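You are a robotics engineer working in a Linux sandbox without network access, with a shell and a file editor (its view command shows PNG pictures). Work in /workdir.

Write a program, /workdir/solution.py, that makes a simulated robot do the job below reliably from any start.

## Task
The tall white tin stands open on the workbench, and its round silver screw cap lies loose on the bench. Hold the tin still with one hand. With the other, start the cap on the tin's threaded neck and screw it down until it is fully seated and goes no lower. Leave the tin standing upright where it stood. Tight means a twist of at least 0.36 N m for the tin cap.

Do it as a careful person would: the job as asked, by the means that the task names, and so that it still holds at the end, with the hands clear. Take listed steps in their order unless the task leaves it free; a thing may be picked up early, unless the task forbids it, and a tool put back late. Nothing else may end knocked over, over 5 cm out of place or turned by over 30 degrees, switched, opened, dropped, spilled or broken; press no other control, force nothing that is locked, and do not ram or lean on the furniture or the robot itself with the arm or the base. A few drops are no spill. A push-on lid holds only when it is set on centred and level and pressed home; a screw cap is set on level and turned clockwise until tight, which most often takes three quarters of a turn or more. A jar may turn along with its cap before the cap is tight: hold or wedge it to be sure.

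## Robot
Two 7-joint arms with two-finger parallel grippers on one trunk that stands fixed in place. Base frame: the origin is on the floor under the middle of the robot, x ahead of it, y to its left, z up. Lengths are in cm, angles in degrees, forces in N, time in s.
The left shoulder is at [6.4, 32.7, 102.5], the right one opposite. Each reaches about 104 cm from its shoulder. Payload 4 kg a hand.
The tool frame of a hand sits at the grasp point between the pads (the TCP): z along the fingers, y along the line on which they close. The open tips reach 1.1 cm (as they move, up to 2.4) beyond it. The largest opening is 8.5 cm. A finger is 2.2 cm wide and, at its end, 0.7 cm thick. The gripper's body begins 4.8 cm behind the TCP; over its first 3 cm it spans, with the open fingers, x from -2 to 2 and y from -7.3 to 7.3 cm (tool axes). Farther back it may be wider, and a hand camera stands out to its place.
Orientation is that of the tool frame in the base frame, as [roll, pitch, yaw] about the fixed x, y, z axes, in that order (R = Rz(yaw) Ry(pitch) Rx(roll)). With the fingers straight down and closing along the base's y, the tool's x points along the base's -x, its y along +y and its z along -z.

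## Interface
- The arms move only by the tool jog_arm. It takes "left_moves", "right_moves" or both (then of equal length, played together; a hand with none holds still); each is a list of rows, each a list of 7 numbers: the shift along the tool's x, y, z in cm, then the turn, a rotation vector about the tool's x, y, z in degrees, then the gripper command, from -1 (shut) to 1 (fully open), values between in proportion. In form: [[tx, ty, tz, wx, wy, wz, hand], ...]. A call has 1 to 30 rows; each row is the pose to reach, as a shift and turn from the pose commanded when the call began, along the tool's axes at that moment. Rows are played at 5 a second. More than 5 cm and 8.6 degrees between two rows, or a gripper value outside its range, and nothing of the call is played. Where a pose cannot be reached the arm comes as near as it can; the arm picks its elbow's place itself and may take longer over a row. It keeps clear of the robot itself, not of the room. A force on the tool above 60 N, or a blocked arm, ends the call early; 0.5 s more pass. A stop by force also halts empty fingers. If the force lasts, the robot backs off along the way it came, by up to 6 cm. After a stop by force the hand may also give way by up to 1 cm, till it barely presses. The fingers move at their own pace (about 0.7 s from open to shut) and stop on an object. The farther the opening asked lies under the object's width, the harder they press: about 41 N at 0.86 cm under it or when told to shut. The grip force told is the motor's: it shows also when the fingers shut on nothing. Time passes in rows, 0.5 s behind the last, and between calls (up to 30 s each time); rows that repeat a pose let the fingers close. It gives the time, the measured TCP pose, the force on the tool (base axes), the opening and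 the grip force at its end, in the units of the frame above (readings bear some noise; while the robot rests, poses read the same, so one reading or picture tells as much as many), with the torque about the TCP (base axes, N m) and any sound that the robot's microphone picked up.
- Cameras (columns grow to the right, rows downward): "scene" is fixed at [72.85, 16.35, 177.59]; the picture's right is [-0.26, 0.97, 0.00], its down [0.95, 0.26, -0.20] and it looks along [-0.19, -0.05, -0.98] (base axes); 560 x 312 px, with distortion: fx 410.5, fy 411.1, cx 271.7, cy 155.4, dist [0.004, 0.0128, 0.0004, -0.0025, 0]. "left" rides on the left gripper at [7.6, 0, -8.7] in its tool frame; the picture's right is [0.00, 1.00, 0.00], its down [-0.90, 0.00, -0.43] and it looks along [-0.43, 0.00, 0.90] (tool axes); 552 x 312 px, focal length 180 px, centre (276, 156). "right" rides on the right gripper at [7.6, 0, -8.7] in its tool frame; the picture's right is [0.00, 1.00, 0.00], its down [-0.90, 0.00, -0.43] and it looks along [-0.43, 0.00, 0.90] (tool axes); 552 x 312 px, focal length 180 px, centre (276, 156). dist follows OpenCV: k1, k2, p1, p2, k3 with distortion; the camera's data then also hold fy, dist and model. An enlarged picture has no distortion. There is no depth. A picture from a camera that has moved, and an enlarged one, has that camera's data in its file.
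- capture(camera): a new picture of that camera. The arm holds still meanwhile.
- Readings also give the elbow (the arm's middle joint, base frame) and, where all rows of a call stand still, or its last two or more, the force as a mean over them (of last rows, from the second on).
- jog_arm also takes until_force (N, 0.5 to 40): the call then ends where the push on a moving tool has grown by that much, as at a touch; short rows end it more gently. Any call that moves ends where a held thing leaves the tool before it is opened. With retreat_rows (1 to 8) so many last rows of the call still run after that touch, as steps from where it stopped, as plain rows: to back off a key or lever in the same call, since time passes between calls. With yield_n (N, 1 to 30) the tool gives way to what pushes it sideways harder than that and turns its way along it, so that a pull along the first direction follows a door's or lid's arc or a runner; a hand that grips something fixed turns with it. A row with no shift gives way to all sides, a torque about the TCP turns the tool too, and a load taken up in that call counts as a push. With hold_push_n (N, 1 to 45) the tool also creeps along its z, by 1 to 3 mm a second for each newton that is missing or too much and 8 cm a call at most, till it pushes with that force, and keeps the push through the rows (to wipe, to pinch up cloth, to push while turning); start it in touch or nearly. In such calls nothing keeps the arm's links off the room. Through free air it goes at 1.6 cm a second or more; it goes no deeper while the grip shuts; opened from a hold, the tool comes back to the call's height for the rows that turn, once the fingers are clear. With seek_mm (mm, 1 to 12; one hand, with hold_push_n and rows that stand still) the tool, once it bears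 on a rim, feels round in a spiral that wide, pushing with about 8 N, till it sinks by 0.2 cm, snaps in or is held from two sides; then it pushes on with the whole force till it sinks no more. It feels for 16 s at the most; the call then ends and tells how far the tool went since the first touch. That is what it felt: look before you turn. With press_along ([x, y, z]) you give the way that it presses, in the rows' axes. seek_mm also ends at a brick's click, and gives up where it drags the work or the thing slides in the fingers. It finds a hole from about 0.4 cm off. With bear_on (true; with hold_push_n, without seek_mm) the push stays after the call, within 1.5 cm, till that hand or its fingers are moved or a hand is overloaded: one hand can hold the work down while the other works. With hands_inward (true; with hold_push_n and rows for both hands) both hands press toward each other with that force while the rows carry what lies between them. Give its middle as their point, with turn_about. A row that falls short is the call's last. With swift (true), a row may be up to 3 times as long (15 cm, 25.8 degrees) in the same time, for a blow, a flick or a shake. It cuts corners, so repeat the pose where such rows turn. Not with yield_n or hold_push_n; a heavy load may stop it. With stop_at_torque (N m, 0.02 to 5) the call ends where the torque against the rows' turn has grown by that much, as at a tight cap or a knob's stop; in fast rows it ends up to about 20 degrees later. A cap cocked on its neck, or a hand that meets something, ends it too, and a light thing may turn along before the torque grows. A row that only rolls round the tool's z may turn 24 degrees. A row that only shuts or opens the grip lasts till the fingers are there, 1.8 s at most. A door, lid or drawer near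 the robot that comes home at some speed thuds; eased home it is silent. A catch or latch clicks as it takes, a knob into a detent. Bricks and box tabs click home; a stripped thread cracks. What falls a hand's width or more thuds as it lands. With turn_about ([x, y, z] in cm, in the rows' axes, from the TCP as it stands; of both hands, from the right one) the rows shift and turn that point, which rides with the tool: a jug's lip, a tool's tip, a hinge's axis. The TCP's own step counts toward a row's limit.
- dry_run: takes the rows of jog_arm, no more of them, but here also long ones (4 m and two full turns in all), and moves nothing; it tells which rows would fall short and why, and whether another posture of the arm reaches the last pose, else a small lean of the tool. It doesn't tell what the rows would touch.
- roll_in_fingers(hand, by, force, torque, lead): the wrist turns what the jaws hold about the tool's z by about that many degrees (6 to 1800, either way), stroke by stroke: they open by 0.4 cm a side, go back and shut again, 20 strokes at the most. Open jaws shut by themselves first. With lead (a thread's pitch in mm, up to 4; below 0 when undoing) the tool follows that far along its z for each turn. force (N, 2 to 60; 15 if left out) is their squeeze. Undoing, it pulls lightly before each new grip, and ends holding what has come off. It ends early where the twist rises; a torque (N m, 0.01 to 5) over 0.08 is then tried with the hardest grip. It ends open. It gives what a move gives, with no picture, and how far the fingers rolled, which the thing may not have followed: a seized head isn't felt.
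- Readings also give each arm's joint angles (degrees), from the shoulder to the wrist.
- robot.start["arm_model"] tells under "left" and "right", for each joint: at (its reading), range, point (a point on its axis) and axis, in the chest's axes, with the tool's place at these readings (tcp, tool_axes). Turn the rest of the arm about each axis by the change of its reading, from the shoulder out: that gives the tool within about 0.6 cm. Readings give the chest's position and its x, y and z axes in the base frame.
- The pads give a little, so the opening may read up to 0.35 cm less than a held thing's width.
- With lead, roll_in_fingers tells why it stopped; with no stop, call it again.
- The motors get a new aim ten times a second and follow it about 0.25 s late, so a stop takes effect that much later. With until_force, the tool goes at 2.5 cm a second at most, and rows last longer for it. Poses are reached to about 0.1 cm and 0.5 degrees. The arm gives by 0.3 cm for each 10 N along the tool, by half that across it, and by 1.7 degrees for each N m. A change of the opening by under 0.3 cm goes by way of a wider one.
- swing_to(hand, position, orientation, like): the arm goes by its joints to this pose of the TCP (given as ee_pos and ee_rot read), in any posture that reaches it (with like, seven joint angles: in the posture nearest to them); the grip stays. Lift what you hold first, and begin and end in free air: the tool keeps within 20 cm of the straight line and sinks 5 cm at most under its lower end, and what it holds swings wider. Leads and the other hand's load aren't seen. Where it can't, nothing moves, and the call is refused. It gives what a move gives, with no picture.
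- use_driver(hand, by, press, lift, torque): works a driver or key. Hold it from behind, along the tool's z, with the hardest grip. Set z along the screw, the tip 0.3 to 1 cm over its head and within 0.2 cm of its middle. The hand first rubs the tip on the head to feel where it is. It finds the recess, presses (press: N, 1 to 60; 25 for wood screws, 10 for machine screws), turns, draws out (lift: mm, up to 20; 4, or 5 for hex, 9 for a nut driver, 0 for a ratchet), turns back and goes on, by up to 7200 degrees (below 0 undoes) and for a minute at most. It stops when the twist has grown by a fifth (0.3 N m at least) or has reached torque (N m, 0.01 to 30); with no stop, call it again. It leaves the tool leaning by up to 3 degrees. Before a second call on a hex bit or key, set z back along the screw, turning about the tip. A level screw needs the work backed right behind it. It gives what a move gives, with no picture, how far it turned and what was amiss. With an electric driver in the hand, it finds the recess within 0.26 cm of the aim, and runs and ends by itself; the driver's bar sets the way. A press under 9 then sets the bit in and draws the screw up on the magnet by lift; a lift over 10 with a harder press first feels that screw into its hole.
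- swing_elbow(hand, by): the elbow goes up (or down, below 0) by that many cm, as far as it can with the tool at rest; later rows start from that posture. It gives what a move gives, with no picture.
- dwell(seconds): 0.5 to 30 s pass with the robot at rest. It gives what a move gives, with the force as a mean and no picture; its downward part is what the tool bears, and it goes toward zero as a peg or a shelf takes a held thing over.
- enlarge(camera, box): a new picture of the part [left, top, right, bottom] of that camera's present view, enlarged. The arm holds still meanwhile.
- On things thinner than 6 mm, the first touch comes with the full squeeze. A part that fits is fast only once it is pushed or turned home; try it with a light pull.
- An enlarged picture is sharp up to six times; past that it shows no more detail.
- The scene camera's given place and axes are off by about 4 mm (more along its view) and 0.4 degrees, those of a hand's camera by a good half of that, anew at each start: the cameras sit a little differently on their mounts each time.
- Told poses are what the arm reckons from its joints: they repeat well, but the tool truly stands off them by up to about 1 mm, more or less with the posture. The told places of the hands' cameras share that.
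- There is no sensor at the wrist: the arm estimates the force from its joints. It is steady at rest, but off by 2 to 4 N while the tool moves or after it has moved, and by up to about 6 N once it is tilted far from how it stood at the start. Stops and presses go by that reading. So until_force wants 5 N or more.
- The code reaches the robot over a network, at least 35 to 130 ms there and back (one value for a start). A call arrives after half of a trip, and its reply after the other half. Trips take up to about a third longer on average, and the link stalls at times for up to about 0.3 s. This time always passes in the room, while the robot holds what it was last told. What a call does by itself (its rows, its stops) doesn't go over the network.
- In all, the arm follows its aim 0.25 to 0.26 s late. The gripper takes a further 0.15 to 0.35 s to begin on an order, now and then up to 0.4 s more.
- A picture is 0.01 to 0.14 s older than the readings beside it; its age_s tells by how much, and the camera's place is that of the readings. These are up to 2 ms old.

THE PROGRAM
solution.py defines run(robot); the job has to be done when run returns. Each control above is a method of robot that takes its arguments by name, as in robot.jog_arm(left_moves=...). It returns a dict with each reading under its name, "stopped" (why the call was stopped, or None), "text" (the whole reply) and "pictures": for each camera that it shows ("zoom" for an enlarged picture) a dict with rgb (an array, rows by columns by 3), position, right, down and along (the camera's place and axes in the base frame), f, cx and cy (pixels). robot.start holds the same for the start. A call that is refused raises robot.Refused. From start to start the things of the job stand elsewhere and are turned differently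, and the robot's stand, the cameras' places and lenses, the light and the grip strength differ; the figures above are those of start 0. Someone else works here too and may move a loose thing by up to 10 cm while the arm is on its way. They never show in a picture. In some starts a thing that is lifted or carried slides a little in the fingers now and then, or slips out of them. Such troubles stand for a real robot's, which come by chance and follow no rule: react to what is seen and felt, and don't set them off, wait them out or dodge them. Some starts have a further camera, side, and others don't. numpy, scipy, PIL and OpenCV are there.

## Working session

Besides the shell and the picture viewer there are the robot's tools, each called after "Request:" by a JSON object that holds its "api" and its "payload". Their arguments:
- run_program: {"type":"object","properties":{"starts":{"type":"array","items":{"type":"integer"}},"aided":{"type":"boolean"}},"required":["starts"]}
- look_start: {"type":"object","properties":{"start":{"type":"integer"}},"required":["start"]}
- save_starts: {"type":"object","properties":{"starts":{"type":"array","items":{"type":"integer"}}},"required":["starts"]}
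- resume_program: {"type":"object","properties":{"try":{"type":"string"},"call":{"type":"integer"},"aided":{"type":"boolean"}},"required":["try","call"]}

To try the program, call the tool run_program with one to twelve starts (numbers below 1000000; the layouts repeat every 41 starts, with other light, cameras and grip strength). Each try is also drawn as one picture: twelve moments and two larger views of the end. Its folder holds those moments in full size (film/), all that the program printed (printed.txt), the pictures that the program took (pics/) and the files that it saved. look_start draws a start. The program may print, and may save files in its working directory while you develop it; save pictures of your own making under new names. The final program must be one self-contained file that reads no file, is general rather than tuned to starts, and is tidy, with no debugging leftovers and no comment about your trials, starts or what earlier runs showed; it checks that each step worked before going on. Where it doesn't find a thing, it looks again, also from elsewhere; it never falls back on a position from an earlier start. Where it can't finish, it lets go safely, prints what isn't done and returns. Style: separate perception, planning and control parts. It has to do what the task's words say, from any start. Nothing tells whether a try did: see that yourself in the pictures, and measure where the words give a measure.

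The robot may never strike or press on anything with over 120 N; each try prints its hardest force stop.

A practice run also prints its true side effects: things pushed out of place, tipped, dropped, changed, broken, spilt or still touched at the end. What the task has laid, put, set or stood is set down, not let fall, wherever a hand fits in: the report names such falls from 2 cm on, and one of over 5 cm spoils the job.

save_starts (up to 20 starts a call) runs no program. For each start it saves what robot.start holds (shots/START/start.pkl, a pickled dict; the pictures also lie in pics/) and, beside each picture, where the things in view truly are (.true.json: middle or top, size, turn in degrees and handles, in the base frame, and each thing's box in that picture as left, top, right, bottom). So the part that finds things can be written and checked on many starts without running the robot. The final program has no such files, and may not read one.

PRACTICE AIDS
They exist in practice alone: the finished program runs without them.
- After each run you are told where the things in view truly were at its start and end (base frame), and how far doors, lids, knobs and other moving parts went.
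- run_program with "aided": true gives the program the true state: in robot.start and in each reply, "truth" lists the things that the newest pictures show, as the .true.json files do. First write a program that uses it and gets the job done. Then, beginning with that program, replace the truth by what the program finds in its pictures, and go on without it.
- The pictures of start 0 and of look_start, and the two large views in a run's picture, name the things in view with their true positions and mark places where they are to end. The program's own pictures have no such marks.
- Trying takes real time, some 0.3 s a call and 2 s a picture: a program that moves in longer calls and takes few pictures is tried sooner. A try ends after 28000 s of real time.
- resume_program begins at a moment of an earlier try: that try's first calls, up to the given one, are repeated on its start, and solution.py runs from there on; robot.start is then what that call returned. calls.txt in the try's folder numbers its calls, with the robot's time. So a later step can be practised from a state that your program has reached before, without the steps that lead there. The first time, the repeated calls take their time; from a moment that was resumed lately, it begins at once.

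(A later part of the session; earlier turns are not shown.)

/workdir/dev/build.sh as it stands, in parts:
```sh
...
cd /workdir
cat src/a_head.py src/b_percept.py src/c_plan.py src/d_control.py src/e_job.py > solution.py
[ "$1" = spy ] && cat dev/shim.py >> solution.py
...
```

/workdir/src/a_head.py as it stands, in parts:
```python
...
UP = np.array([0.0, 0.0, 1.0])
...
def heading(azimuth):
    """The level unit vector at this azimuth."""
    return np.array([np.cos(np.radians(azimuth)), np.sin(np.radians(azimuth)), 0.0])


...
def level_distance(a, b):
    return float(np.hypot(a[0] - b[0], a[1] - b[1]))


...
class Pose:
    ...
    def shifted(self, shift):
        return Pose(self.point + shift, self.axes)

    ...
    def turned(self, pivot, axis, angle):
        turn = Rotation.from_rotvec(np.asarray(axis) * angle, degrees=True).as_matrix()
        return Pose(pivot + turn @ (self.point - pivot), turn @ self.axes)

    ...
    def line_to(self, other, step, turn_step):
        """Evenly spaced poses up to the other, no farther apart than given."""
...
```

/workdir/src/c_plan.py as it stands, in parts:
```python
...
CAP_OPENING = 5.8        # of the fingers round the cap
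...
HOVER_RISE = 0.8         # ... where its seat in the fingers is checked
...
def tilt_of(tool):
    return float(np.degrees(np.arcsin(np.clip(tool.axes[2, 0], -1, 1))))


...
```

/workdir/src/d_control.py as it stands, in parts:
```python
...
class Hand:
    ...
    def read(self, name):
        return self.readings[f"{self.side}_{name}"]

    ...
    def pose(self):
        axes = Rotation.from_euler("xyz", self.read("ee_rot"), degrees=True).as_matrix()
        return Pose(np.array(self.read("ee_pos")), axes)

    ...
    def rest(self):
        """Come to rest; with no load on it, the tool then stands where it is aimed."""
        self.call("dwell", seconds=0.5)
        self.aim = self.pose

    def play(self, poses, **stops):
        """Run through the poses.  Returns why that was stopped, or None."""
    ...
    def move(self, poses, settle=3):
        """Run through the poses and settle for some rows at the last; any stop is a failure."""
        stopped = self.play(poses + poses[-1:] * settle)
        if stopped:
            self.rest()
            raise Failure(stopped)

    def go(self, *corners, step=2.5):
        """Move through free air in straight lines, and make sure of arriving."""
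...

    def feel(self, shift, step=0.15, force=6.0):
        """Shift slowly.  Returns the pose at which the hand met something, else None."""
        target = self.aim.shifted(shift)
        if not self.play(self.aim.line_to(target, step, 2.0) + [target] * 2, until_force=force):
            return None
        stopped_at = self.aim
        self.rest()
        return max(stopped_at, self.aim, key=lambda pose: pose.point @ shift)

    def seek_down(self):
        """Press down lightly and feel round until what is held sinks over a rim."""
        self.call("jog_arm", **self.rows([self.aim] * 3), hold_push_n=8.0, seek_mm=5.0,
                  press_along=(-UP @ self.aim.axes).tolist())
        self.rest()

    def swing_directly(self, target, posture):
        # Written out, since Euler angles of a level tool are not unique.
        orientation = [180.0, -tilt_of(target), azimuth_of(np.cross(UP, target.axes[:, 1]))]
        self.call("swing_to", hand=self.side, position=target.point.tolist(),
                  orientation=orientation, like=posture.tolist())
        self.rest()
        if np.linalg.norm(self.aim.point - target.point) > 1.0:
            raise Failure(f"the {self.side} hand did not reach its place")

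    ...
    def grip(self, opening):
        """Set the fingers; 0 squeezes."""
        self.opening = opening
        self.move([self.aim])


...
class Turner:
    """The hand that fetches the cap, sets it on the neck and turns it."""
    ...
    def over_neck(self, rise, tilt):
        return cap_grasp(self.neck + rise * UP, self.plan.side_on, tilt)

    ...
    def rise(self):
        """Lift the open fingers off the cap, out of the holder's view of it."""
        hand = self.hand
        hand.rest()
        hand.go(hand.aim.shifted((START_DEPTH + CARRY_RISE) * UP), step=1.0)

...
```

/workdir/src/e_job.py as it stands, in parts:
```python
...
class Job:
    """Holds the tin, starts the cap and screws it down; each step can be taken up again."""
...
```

```bash
cd /workdir && cat src/b_percept.py
```

```text
# ============================================================== perception

class View:
    """A picture with its camera, to be sampled at points of the room."""

    def __init__(self, picture):
        rgb = cv2.GaussianBlur(picture["rgb"].astype(np.float32), (0, 0), 0.7) + 6.0
        self.grey = rgb.mean(axis=2)
        self.light = np.log(self.grey)
        self.warmth = np.log(rgb[..., 0] / rgb[..., 2])
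        self.size = np.array(rgb.shape[1::-1])
        self.position = np.array(picture["position"], float)
        self.axes = np.array([picture[name] for name in ("right", "down", "along")], float)
        self.focal = np.array([picture["f"], picture.get("fy", picture["f"])])
        self.centre = np.array([picture["cx"], picture["cy"]])
        self.distortion = picture.get("dist", np.zeros(5))

    def project(self, points):
        local = (np.asarray(points) - self.position) @ self.axes.T
        depth = np.maximum(local[..., 2], 1e-3)
        x, y = np.clip(local[..., 0] / depth, -3, 3), np.clip(local[..., 1] / depth, -3, 3)
        k1, k2, p1, p2, k3 = self.distortion
        r2 = x * x + y * y
        near = np.minimum(r2, 1.5)
        gain = 1 + near * (k1 + near * (k2 + near * k3))
        bent = np.stack([x * gain + 2 * p1 * x * y + p2 * (r2 + 2 * x * x),
                         y * gain + 2 * p2 * x * y + p1 * (r2 + 2 * y * y)], axis=-1)
        return bent * self.focal + self.centre

    def shows(self, points):
        pixels = self.project(points)
        return np.all((pixels >= 0) & (pixels <= self.size), axis=-1)

    def sample(self, channel, points):
        pixels = self.project(points) - 0.5
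        return map_coordinates(channel, [pixels[..., 1], pixels[..., 0]], order=1, mode="nearest")

    def pixel_size(self, point):
        return float((point - self.position) @ self.axes[2] / self.focal[0])

    def box_around(self, point, radius):
        """The part of the picture to enlarge for a ball, or None if it is out of view."""
        if not self.shows(point):
            return None
        half = self.size * np.clip(radius / self.pixel_size(point) / self.size[1], 1 / 12, 1 / 2)
        middle = np.clip(self.project(point), half, self.size - half)
        return [int(round(value)) for value in (*(middle - half), *(middle + half))]


def ring_means(image, step, inner, outer, sectors=1):
    """For every pixel of a plan view, the means over the sectors of a ring round it."""
    reach = int(np.ceil(outer / step))
    x, y = np.mgrid[-reach:reach + 1, -reach:reach + 1] * step
    ring = (np.hypot(x, y) >= inner) & (np.hypot(x, y) <= outer)
    sector = np.floor(np.arctan2(y, x) / (2 * np.pi) * sectors) % sectors
    kernels = [(ring & (sector == index)).astype(np.float32) for index in range(sectors)]
    return np.array([cv2.filter2D(image, -1, kernel / kernel.sum()) for kernel in kernels])


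def level_grid(centre, reach, step):
    offsets = np.arange(-reach, reach + step / 2, step)
    x, y = np.meshgrid(offsets, offsets, indexing="ij")
    return centre + np.stack([x, y, np.zeros_like(x)], axis=-1)


def peaks(score, grid, least, count=3, apart=4.0):
    """The best separate maxima of a score map as (score, point)."""
    score, found = score.copy(), []
    while len(found) < count and score.max() > least:
        index = np.unravel_index(score.argmax(), score.shape)
        found.append((float(score[index]), grid[index]))
        score[np.linalg.norm(grid - grid[index], axis=-1) < apart] = -np.inf
    return found


def tin_candidates(view, centre, reach):
    """Places that look like a dark mouth in a round pale shoulder, best first."""
    step, found = 0.3, []
    for rise in (-12.0, 0.0, 12.0):
        grid = level_grid(centre + rise * UP, reach, step)
        light, warmth = view.sample(view.light, grid), view.sample(view.warmth, grid)
        mouth = ring_means(light, step, 0.0, 1.1)[0]
        shoulder = ring_means(light, step, 2.1, 3.5, 8)
        around = ring_means(light, step, 5.0, 6.2, 8)
        tint = ring_means(warmth, step, 2.1, 3.5, 8)
        score = np.minimum(shoulder.min(axis=0) - mouth,
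                           2 * np.sort(shoulder - around, axis=0)[2]) - 2 * np.ptp(tint, axis=0)
        found += peaks(np.where(view.shows(grid), score, -np.inf), grid, 0.2)
    return [point for _, point in sorted(found, key=lambda item: -item[0])]


def cap_candidates(view, centre, reach):
    """Places that look like a colourless disc on the brown bench, best first."""
    step = 0.25
    grid = level_grid(centre, reach + 3.5, step)
    warmth = view.sample(view.warmth, grid)
    disc = ring_means(warmth, step, 0.0, 1.6, 4)
    around = np.sort(ring_means(warmth, step, 2.5, 3.3, 12), axis=0)
    within = view.shows(grid) & (np.linalg.norm(grid - centre, axis=-1) < reach)
    score = np.where(within & (np.ptp(disc, axis=0) < 0.2), around[3] - disc.max(axis=0), -np.inf)
    return [point for _, point in peaks(score, grid, 0.1)]


@dataclass
class Circle:
    centre: np.ndarray
    radius: float
    share: float         # of the rays whose edge lies on the circle


def fit_circle(view, channel, centre, radius, spread, wall=0.0):
    """The level circle near the given one across which the channel rises outward.

    With a wall under the circle, the outline on the camera's side is the wall's foot.
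    """
    rays = np.array([heading(angle) for angle in range(0, 360, 4)])
    pixel = view.pixel_size(centre)
    tolerance = max(0.6 * pixel, 0.02 * radius)
    random = np.random.default_rng(0)
    for spread in (spread, min(spread, 0.15 * radius + 2 * pixel)):
        radii = radius + np.linspace(-spread, spread, int(4 * spread / pixel) + 9)
        middles = centre - wall * np.outer(rays @ (view.position - centre) > radius, UP)
        profiles = view.sample(channel, middles[:, None] + rays[:, None] * radii[:, None])
        rise = gaussian_filter1d(profiles, 2.0, axis=1, order=1, mode="nearest")
        edge = rays[:, :2] * radii[rise.argmax(axis=1)][:, None]
        system = np.column_stack([2 * edge, np.ones(len(edge))])
        squares = (edge ** 2).sum(axis=1)

        def through(chosen):
            solution = np.linalg.lstsq(system[chosen], squares[chosen], rcond=None)[0]
            size = np.sqrt(max(solution[2] + solution[:2] @ solution[:2], 1e-6))
            miss = np.abs(np.linalg.norm(edge - solution[:2], axis=1) - size)
            return solution[:2], size, (miss < tolerance) & (abs(size - radius) <= spread)

        trials = (through(random.choice(len(edge), 3, replace=False))[2] for _ in range(120))
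        on_circle = max(trials, key=np.sum)
        for _ in range(2):
            if on_circle.sum() < 6:
                return Circle(centre, radius, 0.0)
            offset, size, on_circle = through(on_circle)
        centre, radius = centre + np.append(offset, 0.0), size
    return Circle(centre, float(radius), float(on_circle.mean()))


def measure_mouth(view, guess):
    """The tin's mouth as a circle at the height of the guess, or None."""
    circle = fit_circle(view, view.grey, guess, MOUTH_RADIUS, 0.8)
    return circle if circle.share > 0.5 and abs(circle.radius / MOUTH_RADIUS - 1) < 0.3 else None


def split_bias(azimuths, sightings):
    """A point seen by a hand's camera from several azimuths, apart from that camera's own error.

    Returns the point's x and y and the error ahead and to the left; None if the views disagree.
    """
    system = np.vstack([np.column_stack([np.eye(2), heading(azimuth)[:2], heading(azimuth + 90)[:2]])
                        for azimuth in azimuths])
    seen = np.concatenate([sighting[:2] for sighting in sightings])
    solution = np.linalg.lstsq(system, seen, rcond=None)[0]
    dbg("bias", solution, system @ solution - seen)
    return None if np.abs(system @ solution - seen).max() > 0.15 else (solution[:2], solution[2:])


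def measure_cap(view, guess):
    """The middle of a lying cap's upper side, at the height of the guess; or None."""
    circle = fit_circle(view, view.warmth, guess, CAP_RADIUS, 0.9, CAP_HEIGHT)
    return circle.centre if circle.share > 0.5 and abs(circle.radius / CAP_RADIUS - 1) < 0.15 else None


def is_overturned(view, top):
    """Whether a lying cap shows the sharp edge of its bore, where its closed side is smooth."""
    radii = np.arange(1.0, 1.9, 0.02)
    rays = np.array([heading(angle) for angle in range(0, 360, 2)])
    polar = view.sample(view.light, top + rays[:, None] * radii[:, None])
    polar = gaussian_filter1d(polar, 3.0, axis=0, mode="wrap")
    slope = gaussian_filter1d(polar, 1.0, axis=1, order=1, mode="nearest")
    sharp = np.abs(slope - median_filter(slope, (1, 13), mode="nearest"))
    ring, plain = (np.median(sharp[:, np.abs(radii - radius) < 0.07].max(axis=1))
                   for radius in (CAP_BORE, 1.25))
    dbg("ring", ring * 1000, plain * 1000)
    return ring - plain > 0.016


@dataclass
class CapSide:
    """The cap on or over the neck, as a camera beside the tin sees it."""
    toward: np.ndarray   # the level direction to the camera
    offset: float        # of its lower edge's middle from the neck's axis, to the camera's right
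    height: float        # of that middle over the rim
    tilt: float          # about the direction to the camera
    score: float

    @property
    def is_level(self):
        return abs(self.tilt) < 3.5

    @property
    def is_started(self):
        return self.is_level and self.height < 0.25 - START_DEPTH

    @property
    def is_seated(self):
        return self.is_level and self.height < -(START_DEPTH + SEATED_DEPTH) / 2


def measure_cap_side(view, rim):
    """The pose near the rim that best fits the cap's outline and its knurled wall."""
    toward = heading(azimuth_of(view.position - rim))
    frame = np.array([toward, np.cross(UP, toward), UP])
    per_mm = 0.1 / view.pixel_size(rim)
    slopes = np.gradient(cv2.GaussianBlur(view.light, (0, 0), 0.2 * per_mm))
    level_edges, upright_edges = (np.tanh(4 * per_mm * np.abs(slope)) for slope in slopes)
    knurl = cv2.GaussianBlur(upright_edges, (0, 0), 1.2 * per_mm, sigmaY=0.3 * per_mm)
    foot = np.array([CAP_RADIUS * heading(angle) for angle in range(-72, 73, 6)])
    top = foot + (CAP_HEIGHT - 0.08) * UP
    flanks = np.array([CAP_RADIUS * heading(angle) + z * UP
                       for angle in (-80, 80) for z in np.arange(0.1, CAP_HEIGHT - 0.1, 0.15)])
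    sideways = np.outer(np.sign(flanks[:, 1]), [0, 1, 0])

    def seen(channel, local, trials):
        turns = Rotation.from_euler("x", trials[:, 2:], degrees=True).as_matrix()
        middles = np.insert(trials[:, :2], 0, 0.0, axis=1)
        points = np.einsum("nij,kj->nki", turns, local) + middles[:, None]
        return view.sample(channel, rim + points @ frame).mean(axis=1)

    def border(edges, blur, local, outward, trials):
        line = seen(cv2.GaussianBlur(edges, (0, 0), 5 * blur * per_mm), local, trials)
        inside, outside = (seen(knurl, local + way * outward, trials) for way in (-0.2, 0.17))
        return 0.5 * line + inside - outside

    best, step, counts = np.zeros(3), np.array([0.15, 0.1, 3.0]), (7, 15, 9)
    for _ in range(4):
        trials = best + step * np.array(list(product(*[range(-n, n + 1) for n in counts])))
        scores = (border(level_edges, step[1], foot, -UP, trials)
                  + border(level_edges, step[1], top, UP, trials)
                  + 0.7 * border(upright_edges, step[0], flanks, sideways, trials))
        best, step, counts = trials[scores.argmax()], step / 2, (3, 3, 3)
    return CapSide(toward, *map(float, best), float(scores.max()))


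def tin_outline(view, mouth):
    """Points along the tin's outline in this view, and the outward normals there."""
    points, normals = [], []
    for profile in (NECK_PROFILE, BODY_PROFILE):
        rings = np.array([mouth + radius * heading(angle) + z * UP
                          for radius, z in profile for angle in range(0, 360, 10)])
        hull = rings[cv2.convexHull(view.project(rings).astype(np.float32),
                                    returnPoints=False)[:, 0]]
        for a, b in zip(hull, np.roll(hull, -1, axis=0)):
            normal = np.cross(b - a, a - view.position)
            normal *= np.sign(normal @ (a - rings.mean(axis=0))) / np.linalg.norm(normal)
            count = max(1, round(np.linalg.norm(b - a) / 0.35))
            points += [a + (b - a) * (index + 0.5) / count for index in range(count)]
            normals += [normal] * count
    points, normals = np.array(points), np.array(normals)
    above_palm = view.project(points)[:, 1] < 0.8 * view.size[1]
    return points[above_palm], normals[above_palm]


def measure_tin(view, guess, reach, least_share):
    """The middle of the tin's rim, from its outline in a hand's side view.

    None unless that share of the outline shows as an edge, within reach of the guess.
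    """
    mouth, step, count = np.array(guess, float), reach / 6, 6
    while step > 0.012:
        points, normals = tin_outline(view, mouth)
        if len(points) < 40:
            return None
        shifts = step * np.array(list(product(range(-count, count + 1), repeat=3)))
        places = points + shifts[:, None]
        across = normals * max(0.7 * step, view.pixel_size(mouth))
        grey = [view.sample(view.grey, places + k * across) for k in (1, -1, -3)]
        warmth = [view.sample(view.warmth, places + k * across) for k in (1, -1, -3)]
        white = np.median(grey[2], axis=1, keepdims=True)
        edge, inside = (np.sqrt(np.minimum(np.abs(grey[k] - grey[k + 1]) / white
                                           + np.abs(warmth[k] - warmth[k + 1]), 0.8))
                        for k in (0, 1))
        best = (edge - 0.7 * inside).mean(axis=1).argmax()
        mouth, step, count = mouth + shifts[best], step / 2, 3
    share = np.mean((edge[best] > 0.22) & (edge[best] > inside[best]))
    dbg("tin", mouth, share)
    return mouth if share > least_share and np.abs(mouth - guess).max() < reach else None


def sideways_error(view, tool, opening):
    """How far along the tool's y the hand's camera shows its own pads out of place."""
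    offsets = np.arange(-0.9, 0.9, 0.01)
    errors = []
    for side in (-1, 1):
        local = np.array([[[PAD_HALF_WIDTH, side * opening / 2 + offset, z]
                           for z in np.linspace(-2.0, 0.3, 16)] for offset in offsets])
        profile = view.sample(view.grey, tool.to_base(local)).mean(axis=1)
        errors.append(offsets[(side * gaussian_filter1d(profile, 4.0, order=1)).argmax()])
    return float(np.mean(errors))
```

```bash
cd /workdir && cat src/c_plan.py; cat dev/shim.py; cat dev/sum.py; cat dev/mk.py; ls; ls tries 2>/dev/null | tail -20
```

```text
# ================================================================ planning

HOLD_DROP = 6.7          # the holding hand under the rim: its camera then sees the neck
HOLD_STANDOFF = 17.0
SWING_RISE = 18.0        # over the rim, where a hand may turn about freely
PAD_CLEARANCE = 0.2      # the pads end this far above the cap's lower edge
CAP_OPENING = 5.8        # of the fingers round the cap
LOOK_RISE = 3.0          # of the pads over the cap's or the neck's top, for a close look
CARRY_RISE = 3.0         # of the cap's lower edge over the rim
HOVER_RISE = 0.8         # ... where its seat in the fingers is checked
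PRESS_DEPTH = 0.15       # the hand leads the cap down its thread by this much
LONGEST_STROKE = 90.0
SHORTEST_STROKE = 50.0
TILTS = (25.0, 40.0, 50.0, 60.0)


def hand_axes(azimuth, tilt):
    """Fingers leaning from straight down toward the azimuth, closing level, camera on top."""
    return Rotation.from_euler("xyz", [180.0, -tilt, azimuth], degrees=True).as_matrix()


def tilt_of(tool):
    return float(np.degrees(np.arcsin(np.clip(tool.axes[2, 0], -1, 1))))


def tip_reach(opening):
    """How far the finger tips reach beyond the TCP: they swing on a parallelogram."""
    return float(np.sqrt(5.71 ** 2 - (3.76 - (MAX_OPENING - opening) / 2) ** 2) - 3.2)


def pad_corner(opening):
    """The lowest corner of a leaning hand's pads, in the tool frame."""
    return np.array([-PAD_HALF_WIDTH, 0.0, tip_reach(opening)])


def cap_grasp(cap_bottom, azimuth, tilt):
    """The pose that holds a level cap whose lower edge has its middle at this point."""
    axes = hand_axes(azimuth, tilt)
    return Pose(cap_bottom + PAD_CLEARANCE * UP - axes @ pad_corner(2 * CAP_RADIUS), axes)


def tin_grasp(mouth, azimuth, standoff=0.0):
    return Pose(mouth - HOLD_DROP * UP - standoff * heading(azimuth), hand_axes(azimuth, 90.0))


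def hand_balls(tool, opening):
    """Balls (x, y, z, radius) that enclose a gripper with its camera and wrist."""
    half, tip = opening / 2, tip_reach(opening)
    local = [(0, 0, -9, 4.0), (7.6, 0, -9.7, 2.3)] + [(0, 0, z, 4.8) for z in (-15, -20, -25, -31)]
    for side in (-1, 1):
        local += [(0, side * (half + 0.2), tip - 1.0, 1.2), (0, side * (half + 0.8), tip - 3.5, 1.6),
                  (0, side * (half + 1.2), -5.0, 2.2), (5.5, side * 2.5, -16, 3.0)]
    local = np.array(local, float)
    return np.column_stack([tool.to_base(local[:, :3]), local[:, 3]])


def tin_balls(mouth):
    body = [(*(mouth - drop * UP), TIN_RADIUS) for drop in np.arange(5.5, TIN_HEIGHT, 1.5)]
    shoulder = [(*(mouth + 2.9 * heading(angle) - 2.8 * UP), 1.4) for angle in range(0, 360, 30)]
    return np.array(body + shoulder + [(*(mouth - 1.4 * UP), 1.7)])


def gap(balls, others):
    if len(others) == 0:
        return np.inf
    distance = np.linalg.norm(balls[:, None, :3] - others[None, :, :3], axis=2)
    return float((distance - balls[:, None, 3] - others[None, :, 3]).min())


class Arm:
    """Kinematics of one arm, built from the model that the robot gives."""

    def __init__(self, start, side):
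        model = start["arm_model"][side]
        chest = Pose(np.array(start["chest position"]), np.array(start["chest axes"]).T)
        self.side = side
        self.rest = np.array(model["at"])
        self.points = chest.to_base(model["point"])
        self.axes = np.array(model["axis"]) @ chest.axes.T
        self.tool = Pose(chest.to_base(model["tcp"]), chest.axes @ np.array(model["tool_axes"]).T)
        self.shoulder = at_height(self.points[0], self.points[1][2])
        margins = np.array([[6, -6]] * 3 + [[24, -6]] + [[6, -6]] * 3)
        self.lowest, self.highest = (np.array(model["range"]) + margins).T

    def forward(self, joints):
        """The tool's pose, and a point and the direction of each joint's axis."""
        turns = Rotation.from_rotvec(self.axes * (joints - self.rest)[:, None], degrees=True)
        frame, points, axes = Pose(np.zeros(3), np.eye(3)), [], []
        for point, axis, turn in zip(self.points, self.axes, turns.as_matrix()):
            points.append(frame.to_base(point))
            axes.append(frame.axes @ axis)
            frame = Pose(points[-1] - frame.axes @ turn @ point, frame.axes @ turn)
        tool = Pose(frame.to_base(self.tool.point), frame.axes @ self.tool.axes)
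        return tool, np.array(points), np.array(axes)

    def solve(self, pose, joints):
        """Joint angles near the given ones that reach the pose with room to spare, or None."""
        for _ in range(40):
            tool, points, axes = self.forward(joints)
            shift, turn = tool.step_to(pose)
            error = np.concatenate([tool.axes @ shift / 30, tool.axes @ np.radians(turn)])
            if np.linalg.norm(error) < 2e-3:
                return joints
            jacobian = np.vstack([np.cross(axes, tool.point - points).T / 30, axes.T])
            step = jacobian.T @ np.linalg.solve(jacobian @ jacobian.T + 0.003 * np.eye(6), error)
            step *= min(1.0, 0.4 / np.abs(step).max())
            joints = np.clip(joints + np.degrees(step), self.lowest, self.highest)
        return None

    def posture(self, pose):
        """A posture for the pose with the elbow high and the wrist not wound up, or None."""
        base = azimuth_of(pose.to_base([0, 0, -31.0]) - self.shoulder) * np.sign(self.axes[0][2])
        seeds = [np.array([base, 35.0, 0.0, 95.0, twist, bend, -twist / 2])
                 for twist, bend in product((0.0, 60.0, -60.0), (45.0, -45.0))]
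        found = [joints for joints in (self.solve(pose, seed) for seed in seeds) if joints is not None]
        found = [joints for joints in found if abs(joints[4]) < 120 and abs(joints[6]) < 120]
        return max(found, key=lambda joints: self.forward(joints)[1][3][2], default=None)

    def balls(self, joints, opening):
        tool, points, _ = self.forward(joints)
        links = np.vstack([np.linspace(points[1], points[3], 7), np.linspace(points[3], points[5], 6)])
        return np.vstack([hand_balls(tool, opening), np.column_stack([links, np.full(len(links), 5.0)])])

    def follow(self, joints, corners, opening, obstacles=(), room=1.0):
        """The posture after straight moves through the poses; None if out of reach or not clear."""
        if joints is None or any(gap(hand_balls(pose, opening), obstacles) < room for pose in corners):
            return None
        for corner in corners:
            for pose in self.forward(joints)[0].line_to(corner, 3.0, 10.0):
                before, joints = joints, self.solve(pose, joints)
                if joints is None or np.abs(joints - before).max() > 40:
                    return None
                if gap(self.balls(joints, opening), obstacles) < room:
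                    return None
        return joints


@dataclass
class HoldPlan:
    azimuth: float
    entry: Pose              # high behind the tin
    posture: np.ndarray      # at the entry
    balls: np.ndarray        # the arm as it holds the tin


@dataclass
class TurnPlan:
    tilt: float
    first: float             # the strokes run clockwise, from this azimuth ...
    last: float              # ... down to this one
    side_on: float           # where the holder's camera looks along the line of the grip
    entry: Pose
    posture: np.ndarray

    @property
    def middle(self):
        return (self.first + self.last) / 2

    @property
    def sweep(self):
        return self.first - self.last


@dataclass
class PickPlan:
    azimuth: float
    tilt: float
    high: Pose               # at carrying height

    def grasp(self, cap_bottom):
        return cap_grasp(cap_bottom, self.azimuth, self.tilt)

    def above(self, cap_bottom):
        return self.grasp(cap_bottom + (CAP_HEIGHT + LOOK_RISE) * UP)


@dataclass
class TurnOverPlan:
    pick: PickPlan
    rolling: list            # from over the picked cap to just over where it is stood on edge
    toppling: list           # the shut fingers reach over it and draw it down
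    unrolling: list
    landing: np.ndarray


def plan_holds(arm, other, mouth):
    """Ways for the arm to grip the tin, coming in from the side away from the other arm."""
    straight = azimuth_of(mouth - arm.shoulder)
    away = np.sign(wrapped(straight - azimuth_of(mouth - other.shoulder)))
    for swing in (25, 35, 15, 45, 5, 60):
        azimuth = straight + away * swing
        low = tin_grasp(mouth, azimuth, HOLD_STANDOFF)
        entry = Pose(at_height(low.point, mouth[2] + SWING_RISE), low.axes)
        posture = arm.posture(entry)
        holding = arm.follow(posture, [low, tin_grasp(mouth, azimuth)], MAX_OPENING)
        if holding is not None:
            yield HoldPlan(azimuth, entry, posture, arm.balls(holding, MAX_OPENING))


def plan_turn(arm, mouth, tilt, hold):
    """The longest stroke round the neck at this tilt, clear of the holding arm; or None."""
    straight = azimuth_of(mouth - arm.shoulder)
    away = np.sign(wrapped(straight - hold.azimuth))

    def reached(joints, azimuth):
        if abs(wrapped(azimuth - hold.azimuth)) < 35:
            return None
        corners = [cap_grasp(mouth + rise * UP, azimuth, tilt) for rise in (CARRY_RISE, -SEATED_DEPTH)]
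        return arm.follow(joints, corners, CAP_OPENING, hold.balls, 0.4)

    for middle in straight + away * np.array([0, 20, 40, -20, 60, 80]):
        above = cap_grasp(mouth + LOOK_RISE * UP, middle, tilt)
        entry = Pose(at_height(above.point - 14 * heading(middle), mouth[2] + SWING_RISE), above.axes)
        posture = arm.posture(entry)
        joints = reached(posture, middle)
        if joints is None:
            continue
        ends, open_ends = {1: (middle, joints), -1: (middle, joints)}, [1, -1]
        while open_ends and ends[1][0] - ends[-1][0] < LONGEST_STROKE - 1:
            way = open_ends.pop(0)
            azimuth = ends[way][0] + 10 * way
            joints = reached(ends[way][1], azimuth)
            if joints is not None:
                ends[way] = (azimuth, joints)
                open_ends.append(way)
        first, last = ends[1][0], ends[-1][0]
        if first - last > SHORTEST_STROKE - 1:
            square = middle + wrapped(hold.azimuth + 90 * away - middle)
            return TurnPlan(tilt, first, last, np.clip(square, last + 10, first - 10), entry, posture)
    return None


def plan_picks(arm, joints, cap_bottom, mouth, hold, tilts):
    """Ways to the cap that stay clear of the tin and its holder, each with its last posture."""
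    obstacles = np.vstack([tin_balls(mouth), hold.balls])
    straight = azimuth_of(cap_bottom - arm.shoulder)
    swings = sorted(range(-120, 121, 15), key=abs)
    for room, tilt, swing, pull in product((1.5, 0.3), tilts, swings, (0.0, 6.0)):
        high = at_height(cap_bottom - pull * heading(straight), mouth[2] + CARRY_RISE)
        pick = PickPlan(straight + swing, tilt, cap_grasp(high, straight + swing, tilt))
        down = [pick.above(cap_bottom), pick.grasp(cap_bottom)]
        if gap(hand_balls(down[1], CAP_OPENING), obstacles) > room:
            over = arm.follow(joints, [pick.high], CAP_OPENING, obstacles, 0.3)
            grasping = arm.follow(over, down, CAP_OPENING, obstacles, room)
            if grasping is not None:
                yield pick, grasping


def plan_fetch(arm, joints, cap_bottom, mouth, hold, turn):
    """A pick after which the cap can be carried level on to the neck; or None."""
    tilts = sorted(TILTS, key=lambda tilt: abs(tilt - turn.tilt))
    for pick, grasping in plan_picks(arm, joints, cap_bottom, mouth, hold, tilts):
        onto = [cap_grasp(mouth + rise * UP, turn.side_on, pick.tilt) for rise in (CARRY_RISE, -SEATED_DEPTH)]
        if arm.follow(grasping, [pick.high] + onto, 2 * CAP_RADIUS, hold.balls, 0.4) is not None:
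            return pick
    return None


def turn_over_moves(pick, cap_bottom, landing, azimuth, way, lift):
    """The moves that stand an overturned cap on edge and topple it on to its open side.

    Half a roll of the leaning hand turns the cap by the sum of the tilts before and after it.
    """
    grasp = pick.grasp(cap_bottom)
    middle = grasp.to_local(cap_bottom + CAP_HEIGHT / 2 * UP)
    ahead = heading(azimuth)
    stand = landing + (CAP_RADIUS + CAP_HEIGHT / 2) * ahead

    def rolled(part, height):
        axes = hand_axes(azimuth + (1 - part) * wrapped(pick.azimuth - azimuth),
                         pick.tilt + part * (90 - 2 * pick.tilt))
        axes = axes @ Rotation.from_euler("z", 180 * way * part, degrees=True).as_matrix()
        return Pose(stand + height * UP - axes @ middle, axes)

    axes = rolled(1, 0.0).axes
    tip = axes @ (pad_corner(0.0) * [-1, 1, 1])
    toppling = [Pose(stand + along * ahead + z * UP - tip, axes)
                for along, z in ((0.0, 6.0), (2.8, 5.5), (2.8, 2.8), (-2.0, 3.8))]
    rolling = ([grasp.shifted(lift * UP), rolled(0, lift), rolled(0.5, 6.0), rolled(1, 5.0),
                rolled(1, CAP_RADIUS + 0.8)])
    return TurnOverPlan(pick, rolling, toppling, [rolled(part, 9.0) for part in (1, 0.5, 0)], landing)


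def plan_turn_over(arm, joints, cap_bottom, landing, mouth, hold):
    """How to turn the cap over so that it lands near a known free place; or None."""
    obstacles = np.vstack([tin_balls(mouth), hold.balls])
    straight = azimuth_of(landing - arm.shoulder)
    outward, nearer = 4 * heading(azimuth_of(landing - mouth)), -6 * heading(straight)
    picks = islice(plan_picks(arm, joints, cap_bottom, mouth, hold, (50.0, 60.0)), 3)
    for (pick, grasping), lift, shift, swing in product(
            picks, (6.0, TIN_HEIGHT + CARRY_RISE + 1), (0.0, outward, nearer, outward + nearer),
            (20, -20, 40, -40)):
        plan = turn_over_moves(pick, cap_bottom, landing + shift, straight + swing, np.sign(swing), lift)
        standing = arm.follow(grasping, plan.rolling, CAP_OPENING, obstacles, 0.3)
        toppled = arm.follow(standing, plan.toppling, CAP_OPENING, obstacles)
        if arm.follow(toppled, plan.unrolling, CAP_OPENING, obstacles, 0.3) is not None \
                and max(abs(standing[6]), abs(toppled[6])) < 160:
            return plan
    return None


def plan_job(arms, mouth, cap_bottom):
    """Which arm holds and which turns, and how: (holder, turner, hold plan, turn plan)."""
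    def nearer_to_cap(arm):
        return level_distance(arm.shoulder, cap_bottom) - level_distance(arm.shoulder, mouth)

    for turner, holder in permutations(sorted(arms, key=nearer_to_cap)):
        near = level_distance(turner.shoulder, mouth) < 52
        for hold, tilt in product(plan_holds(holder, turner, mouth), TILTS if near else TILTS[1:]):
            turn = plan_turn(turner, mouth, tilt, hold)
            if turn and plan_fetch(turner, turn.posture, cap_bottom, mouth, hold, turn):
                return holder.side, turner.side, hold, turn
    raise OutOfReach("the arms cannot reach both the tin and the cap")


def plan_rise(arm, joints, tool, z):
    """The tool at the height z, drawn toward the shoulder no more than it must be; or None."""
    inward = heading(azimuth_of(arm.shoulder - tool.point))
    raised = (Pose(at_height(tool.point + pull * inward, z), tool.axes) for pull in (0.0, 8.0, 16.0))
    return next((pose for pose in raised if arm.follow(joints, [pose], MAX_OPENING) is not None), None)


def recentred(grasp, side, neck):
    """The grasp that brings a cap, seen slid between the pads, level and centred over the neck."""
    axis = grasp.axes[:, 1]
    share = axis @ side.toward
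    slid = np.cross(UP, axis) * side.offset / share + side.height * UP
    return grasp.turned(neck + slid, axis, -side.tilt / share).shifted(HOVER_RISE * UP - slid)


def arc_round(cap_bottom, tilt, begin, end):
    """Grasps on a cap, in small steps from one azimuth on to another."""
    azimuths = np.linspace(begin, end, int(abs(end - begin) / 4) + 2)[1:]
    return [cap_grasp(cap_bottom, azimuth, tilt) for azimuth in azimuths]


def lookouts(arm):
    """Poses high ahead of the shoulder from which the camera sees the bench, with their postures."""
    for azimuth in np.sign(arm.shoulder[1]) * np.array([0.0, 40.0, -25.0]):
        pose = Pose(arm.shoulder + 42 * heading(azimuth) + 16 * UP, hand_axes(azimuth, 15.0))
        posture = arm.posture(pose)
        if posture is not None:
            yield pose, posture




_dbgf = open('dbg.txt', 'w')


def dbg(*a):
    with np.printoptions(precision=2, suppress=True, linewidth=200):
        import re
        print(_N[0], re.sub(r'(\d\.\d{3})\d+', r'\1', ' '.join(str(x) for x in a)), file=_dbgf, flush=True)


_N = [0]


class _Spy:
    def __init__(s, r):
        s._r = r; s.start = r.start; s.Refused = r.Refused; s.log = open('spy.txt', 'w'); s.n = 0
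    def __getattr__(s, name):
        f = getattr(s._r, name)
        def g(**k):
            r = f(**k); s.n += 1; _N[0] = s.n
            tr = [(t['name'][:5], t['centre'], t['yaw'], t['tilt']) for t in r.get('truth', []) if t['name'] in ('tin cap', 'mould release tin')]
            side = k.get('hand') or ('left' if 'left_moves' in k else 'right')
            std = ('left_', 'right_', 'chest', 'clock')
            extra = [l for l in r['text'].split('\n') if not l.startswith(std) and 'joints allow' not in l]
            print(s.n, name, {a: b for a, b in k.items() if 'moves' not in a and a not in ('like', 'position', 'orientation')}, side if name in ('jog_arm', 'swing_to') else '', r.get('clock', ''),
                  *[r.get(side + '_' + x, '') for x in ('ee_pos', 'ee_rot', 'grip_width', 'joint angles', 'wrist_force')], tr, extra, file=s.log, flush=True)
            return r
        return g


_run = run


def run(robot):
    _run(_Spy(robot))
import sys,re,glob,os
for run in sorted(glob.glob(f'/workdir/runs/{sys.argv[1]}_start*'),key=lambda r:int(r.split('start')[1])):
    d=open(run+'/dbg.txt').read(); spy=open(run+'/spy.txt').read()
    f=lambda pat:' '.join(re.findall(pat,d))
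    tins=re.findall(r"\('mould', \[(.*?)\], (\S+), (\d+)\)",spy); caps=re.findall(r"\('tin c', \[(.*?)\], (\S+), (\d+)\)",spy)
    print(run.split('/')[-1],'| tin',f(r'tin \[.*\] (\d\.\d\d)'),'| ring',re.findall(r'ring (\d+)\.\d+ (\d+)',d),'| touch',f(r'(?:touch|seek) (\S{1,5})'),'| tw',f(r'stroke \d+ (-?\d\.\d\d?)'),'| grip',f(r'force (\S+)'))
    print('    side',' '.join('(%.2f %.2f %.0f s%.2f)'%tuple(map(float,m)) for m in re.findall(r'offset=(\S+), height=(\S+), tilt=(\S+), score=(\S+)\)',d)),'| heard',re.findall(r"heard: ([^']*)",spy), '| tin',tins and (tins[0][:2],tins[-1][:2],max(int(t[2]) for t in tins)),'cap0',caps[:1])
    on=[(float(y),) for c,y,t in caps if abs(float(c.split(',')[2])-94.1)<0.06]
    both=re.findall(r"\('mould', \[.*?\], (\S+), \d+\), \('tin c', \[\S+ \S+ (\S+)\], (\S+), \d+\)",spy)
    rel=[float(c)-float(t) for t,z,c in both if 93.7<float(z)<94.15]
    if rel:
        import numpy as np
        u=np.degrees(np.unwrap(np.radians(rel))); print('    turned %.0f (max %.0f)'%(u[0]-u[-1],u[0]-u.min()),'pieces',f(r'piece (\S+)')[-75:])
# usage: mk.py test.py START  -> solution.py = sources + spy + test (for resumed runs)
import sys,pickle,os
src=''.join(open('/workdir/src/'+f).read() for f in sorted(os.listdir('/workdir/src')) if f.endswith('.py'))
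st=pickle.load(open(f'/workdir/shots/{int(sys.argv[2])%41}/start.pkl','rb'))
import json,numpy as np
model=json.loads(json.dumps(st['arm_model'],default=lambda a:a.tolist()))
shim=open('/workdir/dev/shim.py').read().replace("s.start = r.start","s.start = dict(r.start); s.start.setdefault('arm_model', MODEL)")
open('/workdir/solution.py','w').write(src+'\nMODEL='+repr(model)+'\n'+open(sys.argv[1]).read()+shim)
print(model['right']['range'])
__pycache__
dev
pics
runs
shots
solution.py
src
start0
```

```bash
cd /workdir && ls runs | tail -30; grep -n "until_force" runs/018_start27/spy.txt | cut -c1-420; cat runs/018_start27/printed.txt; grep -n bench runs/018_start27/dbg.txt
```

```text
013_start5
014_start10
015_start10
015_start5
015_start6
016_start13
016_start14
016_start15
016_start16
016_start17
016_start18
016_start19
016_start20
016_start21
016_start22
016_start23
016_start24
017_start18
018_start17
018_start18
018_start25
018_start26
018_start27
018_start28
018_start29
018_start30
018_start31
018_start32
018_start33
018_start34
14:14 jog_arm {'until_force': 10.0} left 28.5 [74.52, 2.41, 87.75] [8.5, -89.8, 122.1] 8.53 [0.2, 70.3, -12.7, 92.8, 47.5, -69.7, -4.4] [1.3, -0.4, 3.7] [('mould', [74.6, 2.5, 86.1], -45.0, 0), ('tin c', [85.6, -9.2, 78.7], -45.0, 0)] []
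35:35 jog_arm {'until_force': 6.0} right 68.2 [84.97, -9.31, 80.11] [-179.8, -40.3, 16.2] 5.89 [17.1, 61.8, 1.0, 64.6, -2.4, 13.3, 1.4] [-2.8, -0.7, 3.3] [('mould', [74.5, 2.4, 86.1], -46.0, 0), ('tin c', [85.6, -9.2, 78.7], -45.0, 0)] []
56:56 jog_arm {'until_force': 6.0} right 101.8 [85.0, -9.44, 80.1] [179.9, -40.4, 17.1] 5.89 [16.2, 61.9, -0.3, 64.5, -1.2, 13.2, 1.9] [-2.9, 0.3, 2.1] [('mould', [74.5, 2.4, 86.1], -47.0, 0), ('tin c', [85.6, -9.2, 78.7], -45.0, 0)] []
77:77 jog_arm {'until_force': 6.0} right 135.5 [85.09, -9.48, 80.11] [179.9, -40.3, 17.1] 5.83 [16.4, 62.0, 0.2, 64.3, -2.2, 13.5, 2.6] [-1.3, -0.2, 1.6] [('mould', [74.5, 2.4, 86.1], -48.0, 0), ('tin c', [85.6, -9.2, 78.7], -45.0, 0)] []
98:98 jog_arm {'until_force': 6.0} right 169.3 [84.89, -9.27, 80.12] [-180.0, -40.5, 16.7] 5.83 [16.8, 61.7, 0.3, 64.9, -1.3, 12.9, 1.1] [-1.5, 1.0, -2.8] [('mould', [74.5, 2.4, 86.1], -48.0, 0), ('tin c', [85.6, -9.2, 78.7], -45.0, 0)] ["stopped in row 26 (right hand): the force on the tool changed by as much as was asked; the commanded pose now lies on the row's line, as far along as the tool got"]
107:107 jog_arm {'until_force': 6.0} right 188.8 [74.02, 1.98, 95.72] [-180.0, -45.1, 40.9] 3.97 [10.8, 44.3, -20.0, 77.6, -3.1, 16.9, 23.7] [0.0, 1.6, -3.0] [('mould', [74.6, 2.4, 86.1], -48.0, 0), ('tin c', [74.6, 2.4, 94.1], -19.0, 0)] ["stopped in row 19 (right hand): the force on the tool changed by as much as was asked; the commanded pose now lies on the row's line, as far along as the tool got"]
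Setback: the fingers did not come down on the bench beside the cap.
Setback: the fingers did not come down on the bench beside the cap.
Setback: the fingers did not come down on the bench beside the cap.
The cap is seated and tight, and the tin stands where it stood.
10:35 bench None [85.54 -9.21 78.24] force 31.7
14:56 bench None [85.54 -9.21 78.24] force 31.1
18:77 bench None [85.57 -9.2  78.24] force 30.3
22:99 bench 77.902 [85.53 -9.19 78.24] force 29.6
```

```bash
cd /workdir && python3 - <<'E'
p='src/d_control.py'
s=open(p).read()
old=s[s.index('    def feel(self'):s.index('    def seek_down')]
new='''    def feel(self, shift, step=0.15, force=6.0):
        """Shift slowly.  Returns the pose at which the hand met something, else None.

        A far-stretched arm is soft and may be held back before it feels the force.
        """
        target = self.aim.shifted(shift)
        stopped = self.play(self.aim.line_to(target, step, 2.0) + [target] * 2, until_force=force)
        reached = self.pose
        if stopped:
            self.rest()
        elif np.linalg.norm(reached.point - target.point) > 0.4:
            self.move([reached])
        else:
            return None
        return max(reached, self.aim, key=lambda pose: pose.point @ shift)

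'''
s=s.replace(old,new)
s=s.replace('''    def swing_directly(self, target, posture):
        # Written out''','''    def swing_directly(self, target, posture):
        """Go by the joints to a pose whose fingers close level."""
        # Written out''')
open(p,'w').write(s)
E
cat > dev/x_moved.py <<'E'


# dev test: pretend that the tin or the cap was moved after the survey
_case = {}
_ft, _fc = Job.find_tin, Job.find_cap
def _offset():
    a = _case['rng'].uniform(0, 360); r = _case['rng'].uniform(5, 10)
    return r * heading(a)
def _find_tin(self):
    m = _ft(self)
    if 'rng' not in _case:
        _case['rng'] = np.random.default_rng(int(abs(m[0] * 100 + m[1] * 1000)))
        o = _offset(); print('TIN OFFSET', o)
        _case['true'] = m
        return m + o
    return m
def _find_cap(self, mouth, free):
    c = _fc(self, mouth, free)
    _case['n'] = _case.get('n', 0) + 1
    if _case['n'] == 2:
        while True:
            o = _offset()
            if level_distance(c + o, mouth) > 10: break
        print('CAP OFFSET', o)
        return c + o
    return c
Job.find_tin, Job.find_cap = _find_tin, _find_cap
def _sd(self):
    print('would screw down')
Job.screw_down = _sd
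E
cat src/a_head.py src/b_percept.py src/c_plan.py src/d_control.py src/e_job.py dev/x_moved.py dev/shim.py > solution.py && python3 -m py_compile solution.py
```

```text
(no output)
```

Request:
{"api": "run_program", "payload": {"starts": [27,0,3,7,12,20], "aided": true}}

```text
start 27: the program ran to its end; ended at 155 s after 87 calls; force stops 0; side effects: none; picture: runs/019_start27/film.png
truly, at the start (base frame, cm): mould release tin middle [74.6, 2.5, 86.1], turned -45.0 degrees
truly, at the end (base frame, cm): mould release tin middle [74.7, 2.5, 86.1], turned -47.0 degrees; tin cap middle [74.7, 2.5, 94.1], turned -21.0 degrees; good bin middle [74.2, 47.4, 81.0], turned -43.0 degrees; reject bin middle [65.1, 56.6, 81.0], turned -45.0 degrees; raw component middle [101.2, 35.7, 78.7], turned -38.0 degrees
truly, parts that move: second near bristle tuft turns from 0 (shut) to 50 (open) degrees: -0 at the start, -0 to -0 on the way, -0 at the end; second near bristle tips slides from 0 (shut) to 28 (open) mm: -0 at the start, -0 to -0 on the way, -0 at the end
TIN OFFSET [6.31024746 1.64982624 0.        ]
Setback: the tin is not where it was seen.
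CAP OFFSET [ 7.84909798 -5.64504869  0.        ]
Setback: the cap is not where it was seen.
would screw down
The cap is seated and tight, and the tin stands where it stood.

start 0: the program ran to its end; ended at 172 s after 88 calls; force stops 0; side effects: none; picture: runs/019_start0/film.png
truly, at the start (base frame, cm): mould release tin middle [71.1, 13.1, 86.1], turned -45.0 degrees
truly, at the end (base frame, cm): mould release tin middle [71.2, 13.0, 86.1], turned -42.0 degrees; tin cap middle [71.2, 13.0, 94.1], turned -23.0 degrees; good bin middle [70.7, 58.0, 81.0], turned -43.0 degrees; reject bin middle [61.5, 67.2, 81.0], turned -45.0 degrees
truly, parts that move: first near bristle tips slides from 0 (shut) to 28 (open) mm: -0 at the start, -0 to -0 on the way, -0 at the end; second near bristle tips slides from 0 (shut) to 28 (open) mm: -0 at the start, -0 to -0 on the way, -0 at the end; first near bristle tuft turns from 0 (shut) to 50 (open) degrees: 0 at the start, 0 to 0 on the way, 0 at the end; second near bristle tuft turns from 0 (shut) to 50 (open) degrees: -0 at the start, -0 to -0 on the way, -0 at the end; first left bristle tuft turns from 0 (shut) to 50 (open) degrees: 0 at the start, 0 to 0 on the way, 0 at the end
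TIN OFFSET [6.82799026 3.22580337 0.        ]
Setback: the tin is not where it was seen.
CAP OFFSET [ 9.78365946 -1.95095534  0.        ]
Setback: the cap is not where it was seen.
would screw down
The cap is seated and tight, and the tin stands where it stood.

start 3: the program ran to its end; ended at 153 s after 85 calls; force stops 0; side effects: none; picture: runs/019_start3/film.png
truly, at the start (base frame, cm): mould release tin middle [71.1, -8.1, 86.1], turned -45.0 degrees
truly, at the end (base frame, cm): mould release tin middle [71.2, -8.1, 86.1], turned -44.0 degrees; tin cap middle [71.2, -8.1, 94.1], turned -22.0 degrees; good bin middle [70.7, 36.8, 81.0], turned -43.0 degrees; reject bin middle [61.5, 46.0, 81.0], turned -45.0 degrees; raw component middle [97.6, 25.1, 78.7], turned -38.0 degrees; ink pad middle [89.4, 39.3, 78.8], turned -45.0 degrees; batch card middle [100.4, -10.6, 78.0], turned -42.0 degrees; raw component middle [101.3, 21.5, 78.7], turned -44.0 degrees
truly, parts that move: first near bristle tips slides from 0 (shut) to 28 (open) mm: -0 at the start, -0 to -0 on the way, -0 at the end; second near bristle tips slides from 0 (shut) to 28 (open) mm: -0 at the start, -0 to -0 on the way, -0 at the end; first near bristle tuft turns from 0 (shut) to 50 (open) degrees: 0 at the start, 0 to 0 on the way, 0 at the end; second near bristle tuft turns from 0 (shut) to 50 (open) degrees: -0 at the start, -0 to -0 on the way, -0 at the end
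TIN OFFSET [-7.96340661 -5.28589853  0.        ]
Setback: the tin is not where it was seen.
CAP OFFSET [-0.21849601 -9.44110564  0.        ]
Setback: the cap is not where it was seen.
would screw down
The cap is seated and tight, and the tin stands where it stood.

start 7: the program ran to its end; ended at 161 s after 88 calls; force stops 0; side effects: none; picture: runs/019_start7/film.png
truly, at the start (base frame, cm): mould release tin middle [67.5, 9.5, 86.1], turned -45.0 degrees; good bin middle [67.2, 54.4, 81.0], turned -43.0 degrees
truly, at the end (base frame, cm): mould release tin middle [67.5, 9.5, 86.1], turned -45.0 degrees; tin cap middle [67.5, 9.5, 94.1], turned -28.0 degrees; good bin middle [67.2, 54.4, 81.0], turned -43.0 degrees; reject bin middle [58.0, 63.6, 81.0], turned -45.0 degrees
truly, parts that move: parts scale tare button slides from 0 (shut) to 2 (open) mm: -0 at the start, -0 to -0 on the way, -0 at the end; second near bristle tips slides from 0 (shut) to 28 (open) mm: -0 at the start, -0 to -0 on the way, -0 at the end; first near bristle tips slides from 0 (shut) to 28 (open) mm: -0 at the start, -0 to -0 on the way, -0 at the end; second near bristle tuft turns from 0 (shut) to 50 (open) degrees: -0 at the start, -0 to -0 on the way, -0 at the end; first near bristle tuft turns from 0 (shut) to 50 (open) degrees: 0 at the start, 0 to 0 on the way, 0 at the end
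TIN OFFSET [-2.86705279  8.52593448  0.        ]
Setback: the tin is not where it was seen.
CAP OFFSET [ 7.63120106 -1.74600707  0.        ]
Setback: the cap is not where it was seen.
would screw down
The cap is seated and tight, and the tin stands where it stood.

start 12: the program ran to its end; ended at 161 s after 90 calls; force stops 0; side effects: none; picture: runs/019_start12/film.png
truly, at the start (base frame, cm): mould release tin middle [67.5, 16.6, 86.1], turned -45.0 degrees
truly, at the end (base frame, cm): mould release tin middle [67.6, 16.6, 86.1], turned -43.0 degrees; tin cap middle [67.6, 16.6, 94.1], turned -24.0 degrees; good bin middle [67.2, 61.5, 81.0], turned -43.0 degrees
truly, parts that move: first near bristle tips slides from 0 (shut) to 28 (open) mm: -0 at the start, -0 to -0 on the way, -0 at the end; second near bristle tips slides from 0 (shut) to 28 (open) mm: -0 at the start, -0 to -0 on the way, -0 at the end; first near bristle tuft turns from 0 (shut) to 50 (open) degrees: 0 at the start, 0 to 0 on the way, 0 at the end; second near bristle tuft turns from 0 (shut) to 50 (open) degrees: -0 at the start, -0 to -0 on the way, -0 at the end; first left bristle tips slides from 0 (shut) to 28 (open) mm: -0 at the start, -0 to -0 on the way, -0 at the end; first left bristle tuft turns from 0 (shut) to 50 (open) degrees: 0 at the start, 0 to 0 on the way, 0 at the end
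TIN OFFSET [-3.27740053 -5.94255125  0.        ]
Setback: the tin is not where it was seen.
CAP OFFSET [0.49483501 5.4477537  0.        ]
Setback: the cap is not where it was seen.
would screw down
The cap is seated and tight, and the tin stands where it stood.

start 20: the program ran to its end; ended at 155 s after 87 calls; force stops 0; side effects: none; picture: runs/019_start20/film.png
truly, at the start (base frame, cm): mould release tin middle [71.1, 13.1, 86.1], turned -45.0 degrees
truly, at the end (base frame, cm): mould release tin middle [71.1, 13.1, 86.1], turned -43.0 degrees; tin cap middle [71.1, 13.1, 94.1], turned -21.0 degrees; good bin middle [70.7, 58.0, 81.0], turned -43.0 degrees; reject bin middle [61.5, 67.2, 81.0], turned -45.0 degrees; batch card middle [100.4, 10.6, 78.0], turned -42.0 degrees; raw component middle [97.7, 46.3, 78.7], turned -38.0 degrees
truly, parts that move: first near bristle tuft turns from 0 (shut) to 50 (open) degrees: 0 at the start, 0 to 0 on the way, 0 at the end; first near bristle tips slides from 0 (shut) to 28 (open) mm: -0 at the start, -0 to -0 on the way, -0 at the end; second near bristle tuft turns from 0 (shut) to 50 (open) degrees: -0 at the start, -0 to -0 on the way, -0 at the end; second near bristle tips slides from 0 (shut) to 28 (open) mm: -0 at the start, -0 to -0 on the way, -0 at the end; first left bristle tuft turns from 0 (shut) to 50 (open) degrees: 0 at the start, 0 to 0 on the way, 0 at the end; first left bristle tips slides from 0 (shut) to 28 (open) mm: -0 at the start, -0 to -0 on the way, -0 at the end
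TIN OFFSET [3.40501425 4.97188914 0.        ]
Setback: the tin is not where it was seen.
CAP OFFSET [-1.96641489  5.74896985  0.        ]
Setback: the cap is not where it was seen.
would screw down
The cap is seated and tight, and the tin stands where it stood.
```

```bash
cd /workdir && cat > dev/x_cock.py <<'E'


# dev test: set the cap on badly the first time
_case = {}
_so = Turner.set_on
def _set_on(self):
    if _case:
        return _so(self)
    _case['x'] = 1
    hand = self.hand
    rng = np.random.default_rng(int(abs(self.neck[0] * 100 + self.neck[1] * 1000)))
    grasp = self.over_neck(HOVER_RISE + 0.4, tilt_of(hand.aim))
    tilt, az = rng.uniform(10, 22), rng.uniform(0, 360)
    off = rng.uniform(0.0, 0.5) * heading(rng.uniform(0, 360))
    print('BAD SET', tilt, az, off)
    hand.go(grasp.turned(self.neck + 1.2 * UP, heading(az), tilt).shifted(off), step=1.0)
    t = hand.feel(-2.8 * UP)
    print('touch', t and t.point[2] - grasp.point[2] + 1.2)
    hand.grip(CAP_OPENING)
    self.rise()
Turner.set_on = _set_on
E
cat src/a_head.py src/b_percept.py src/c_plan.py src/d_control.py src/e_job.py dev/x_cock.py dev/shim.py > solution.py && python3 -m py_compile solution.py
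```

```text
(no output)
```

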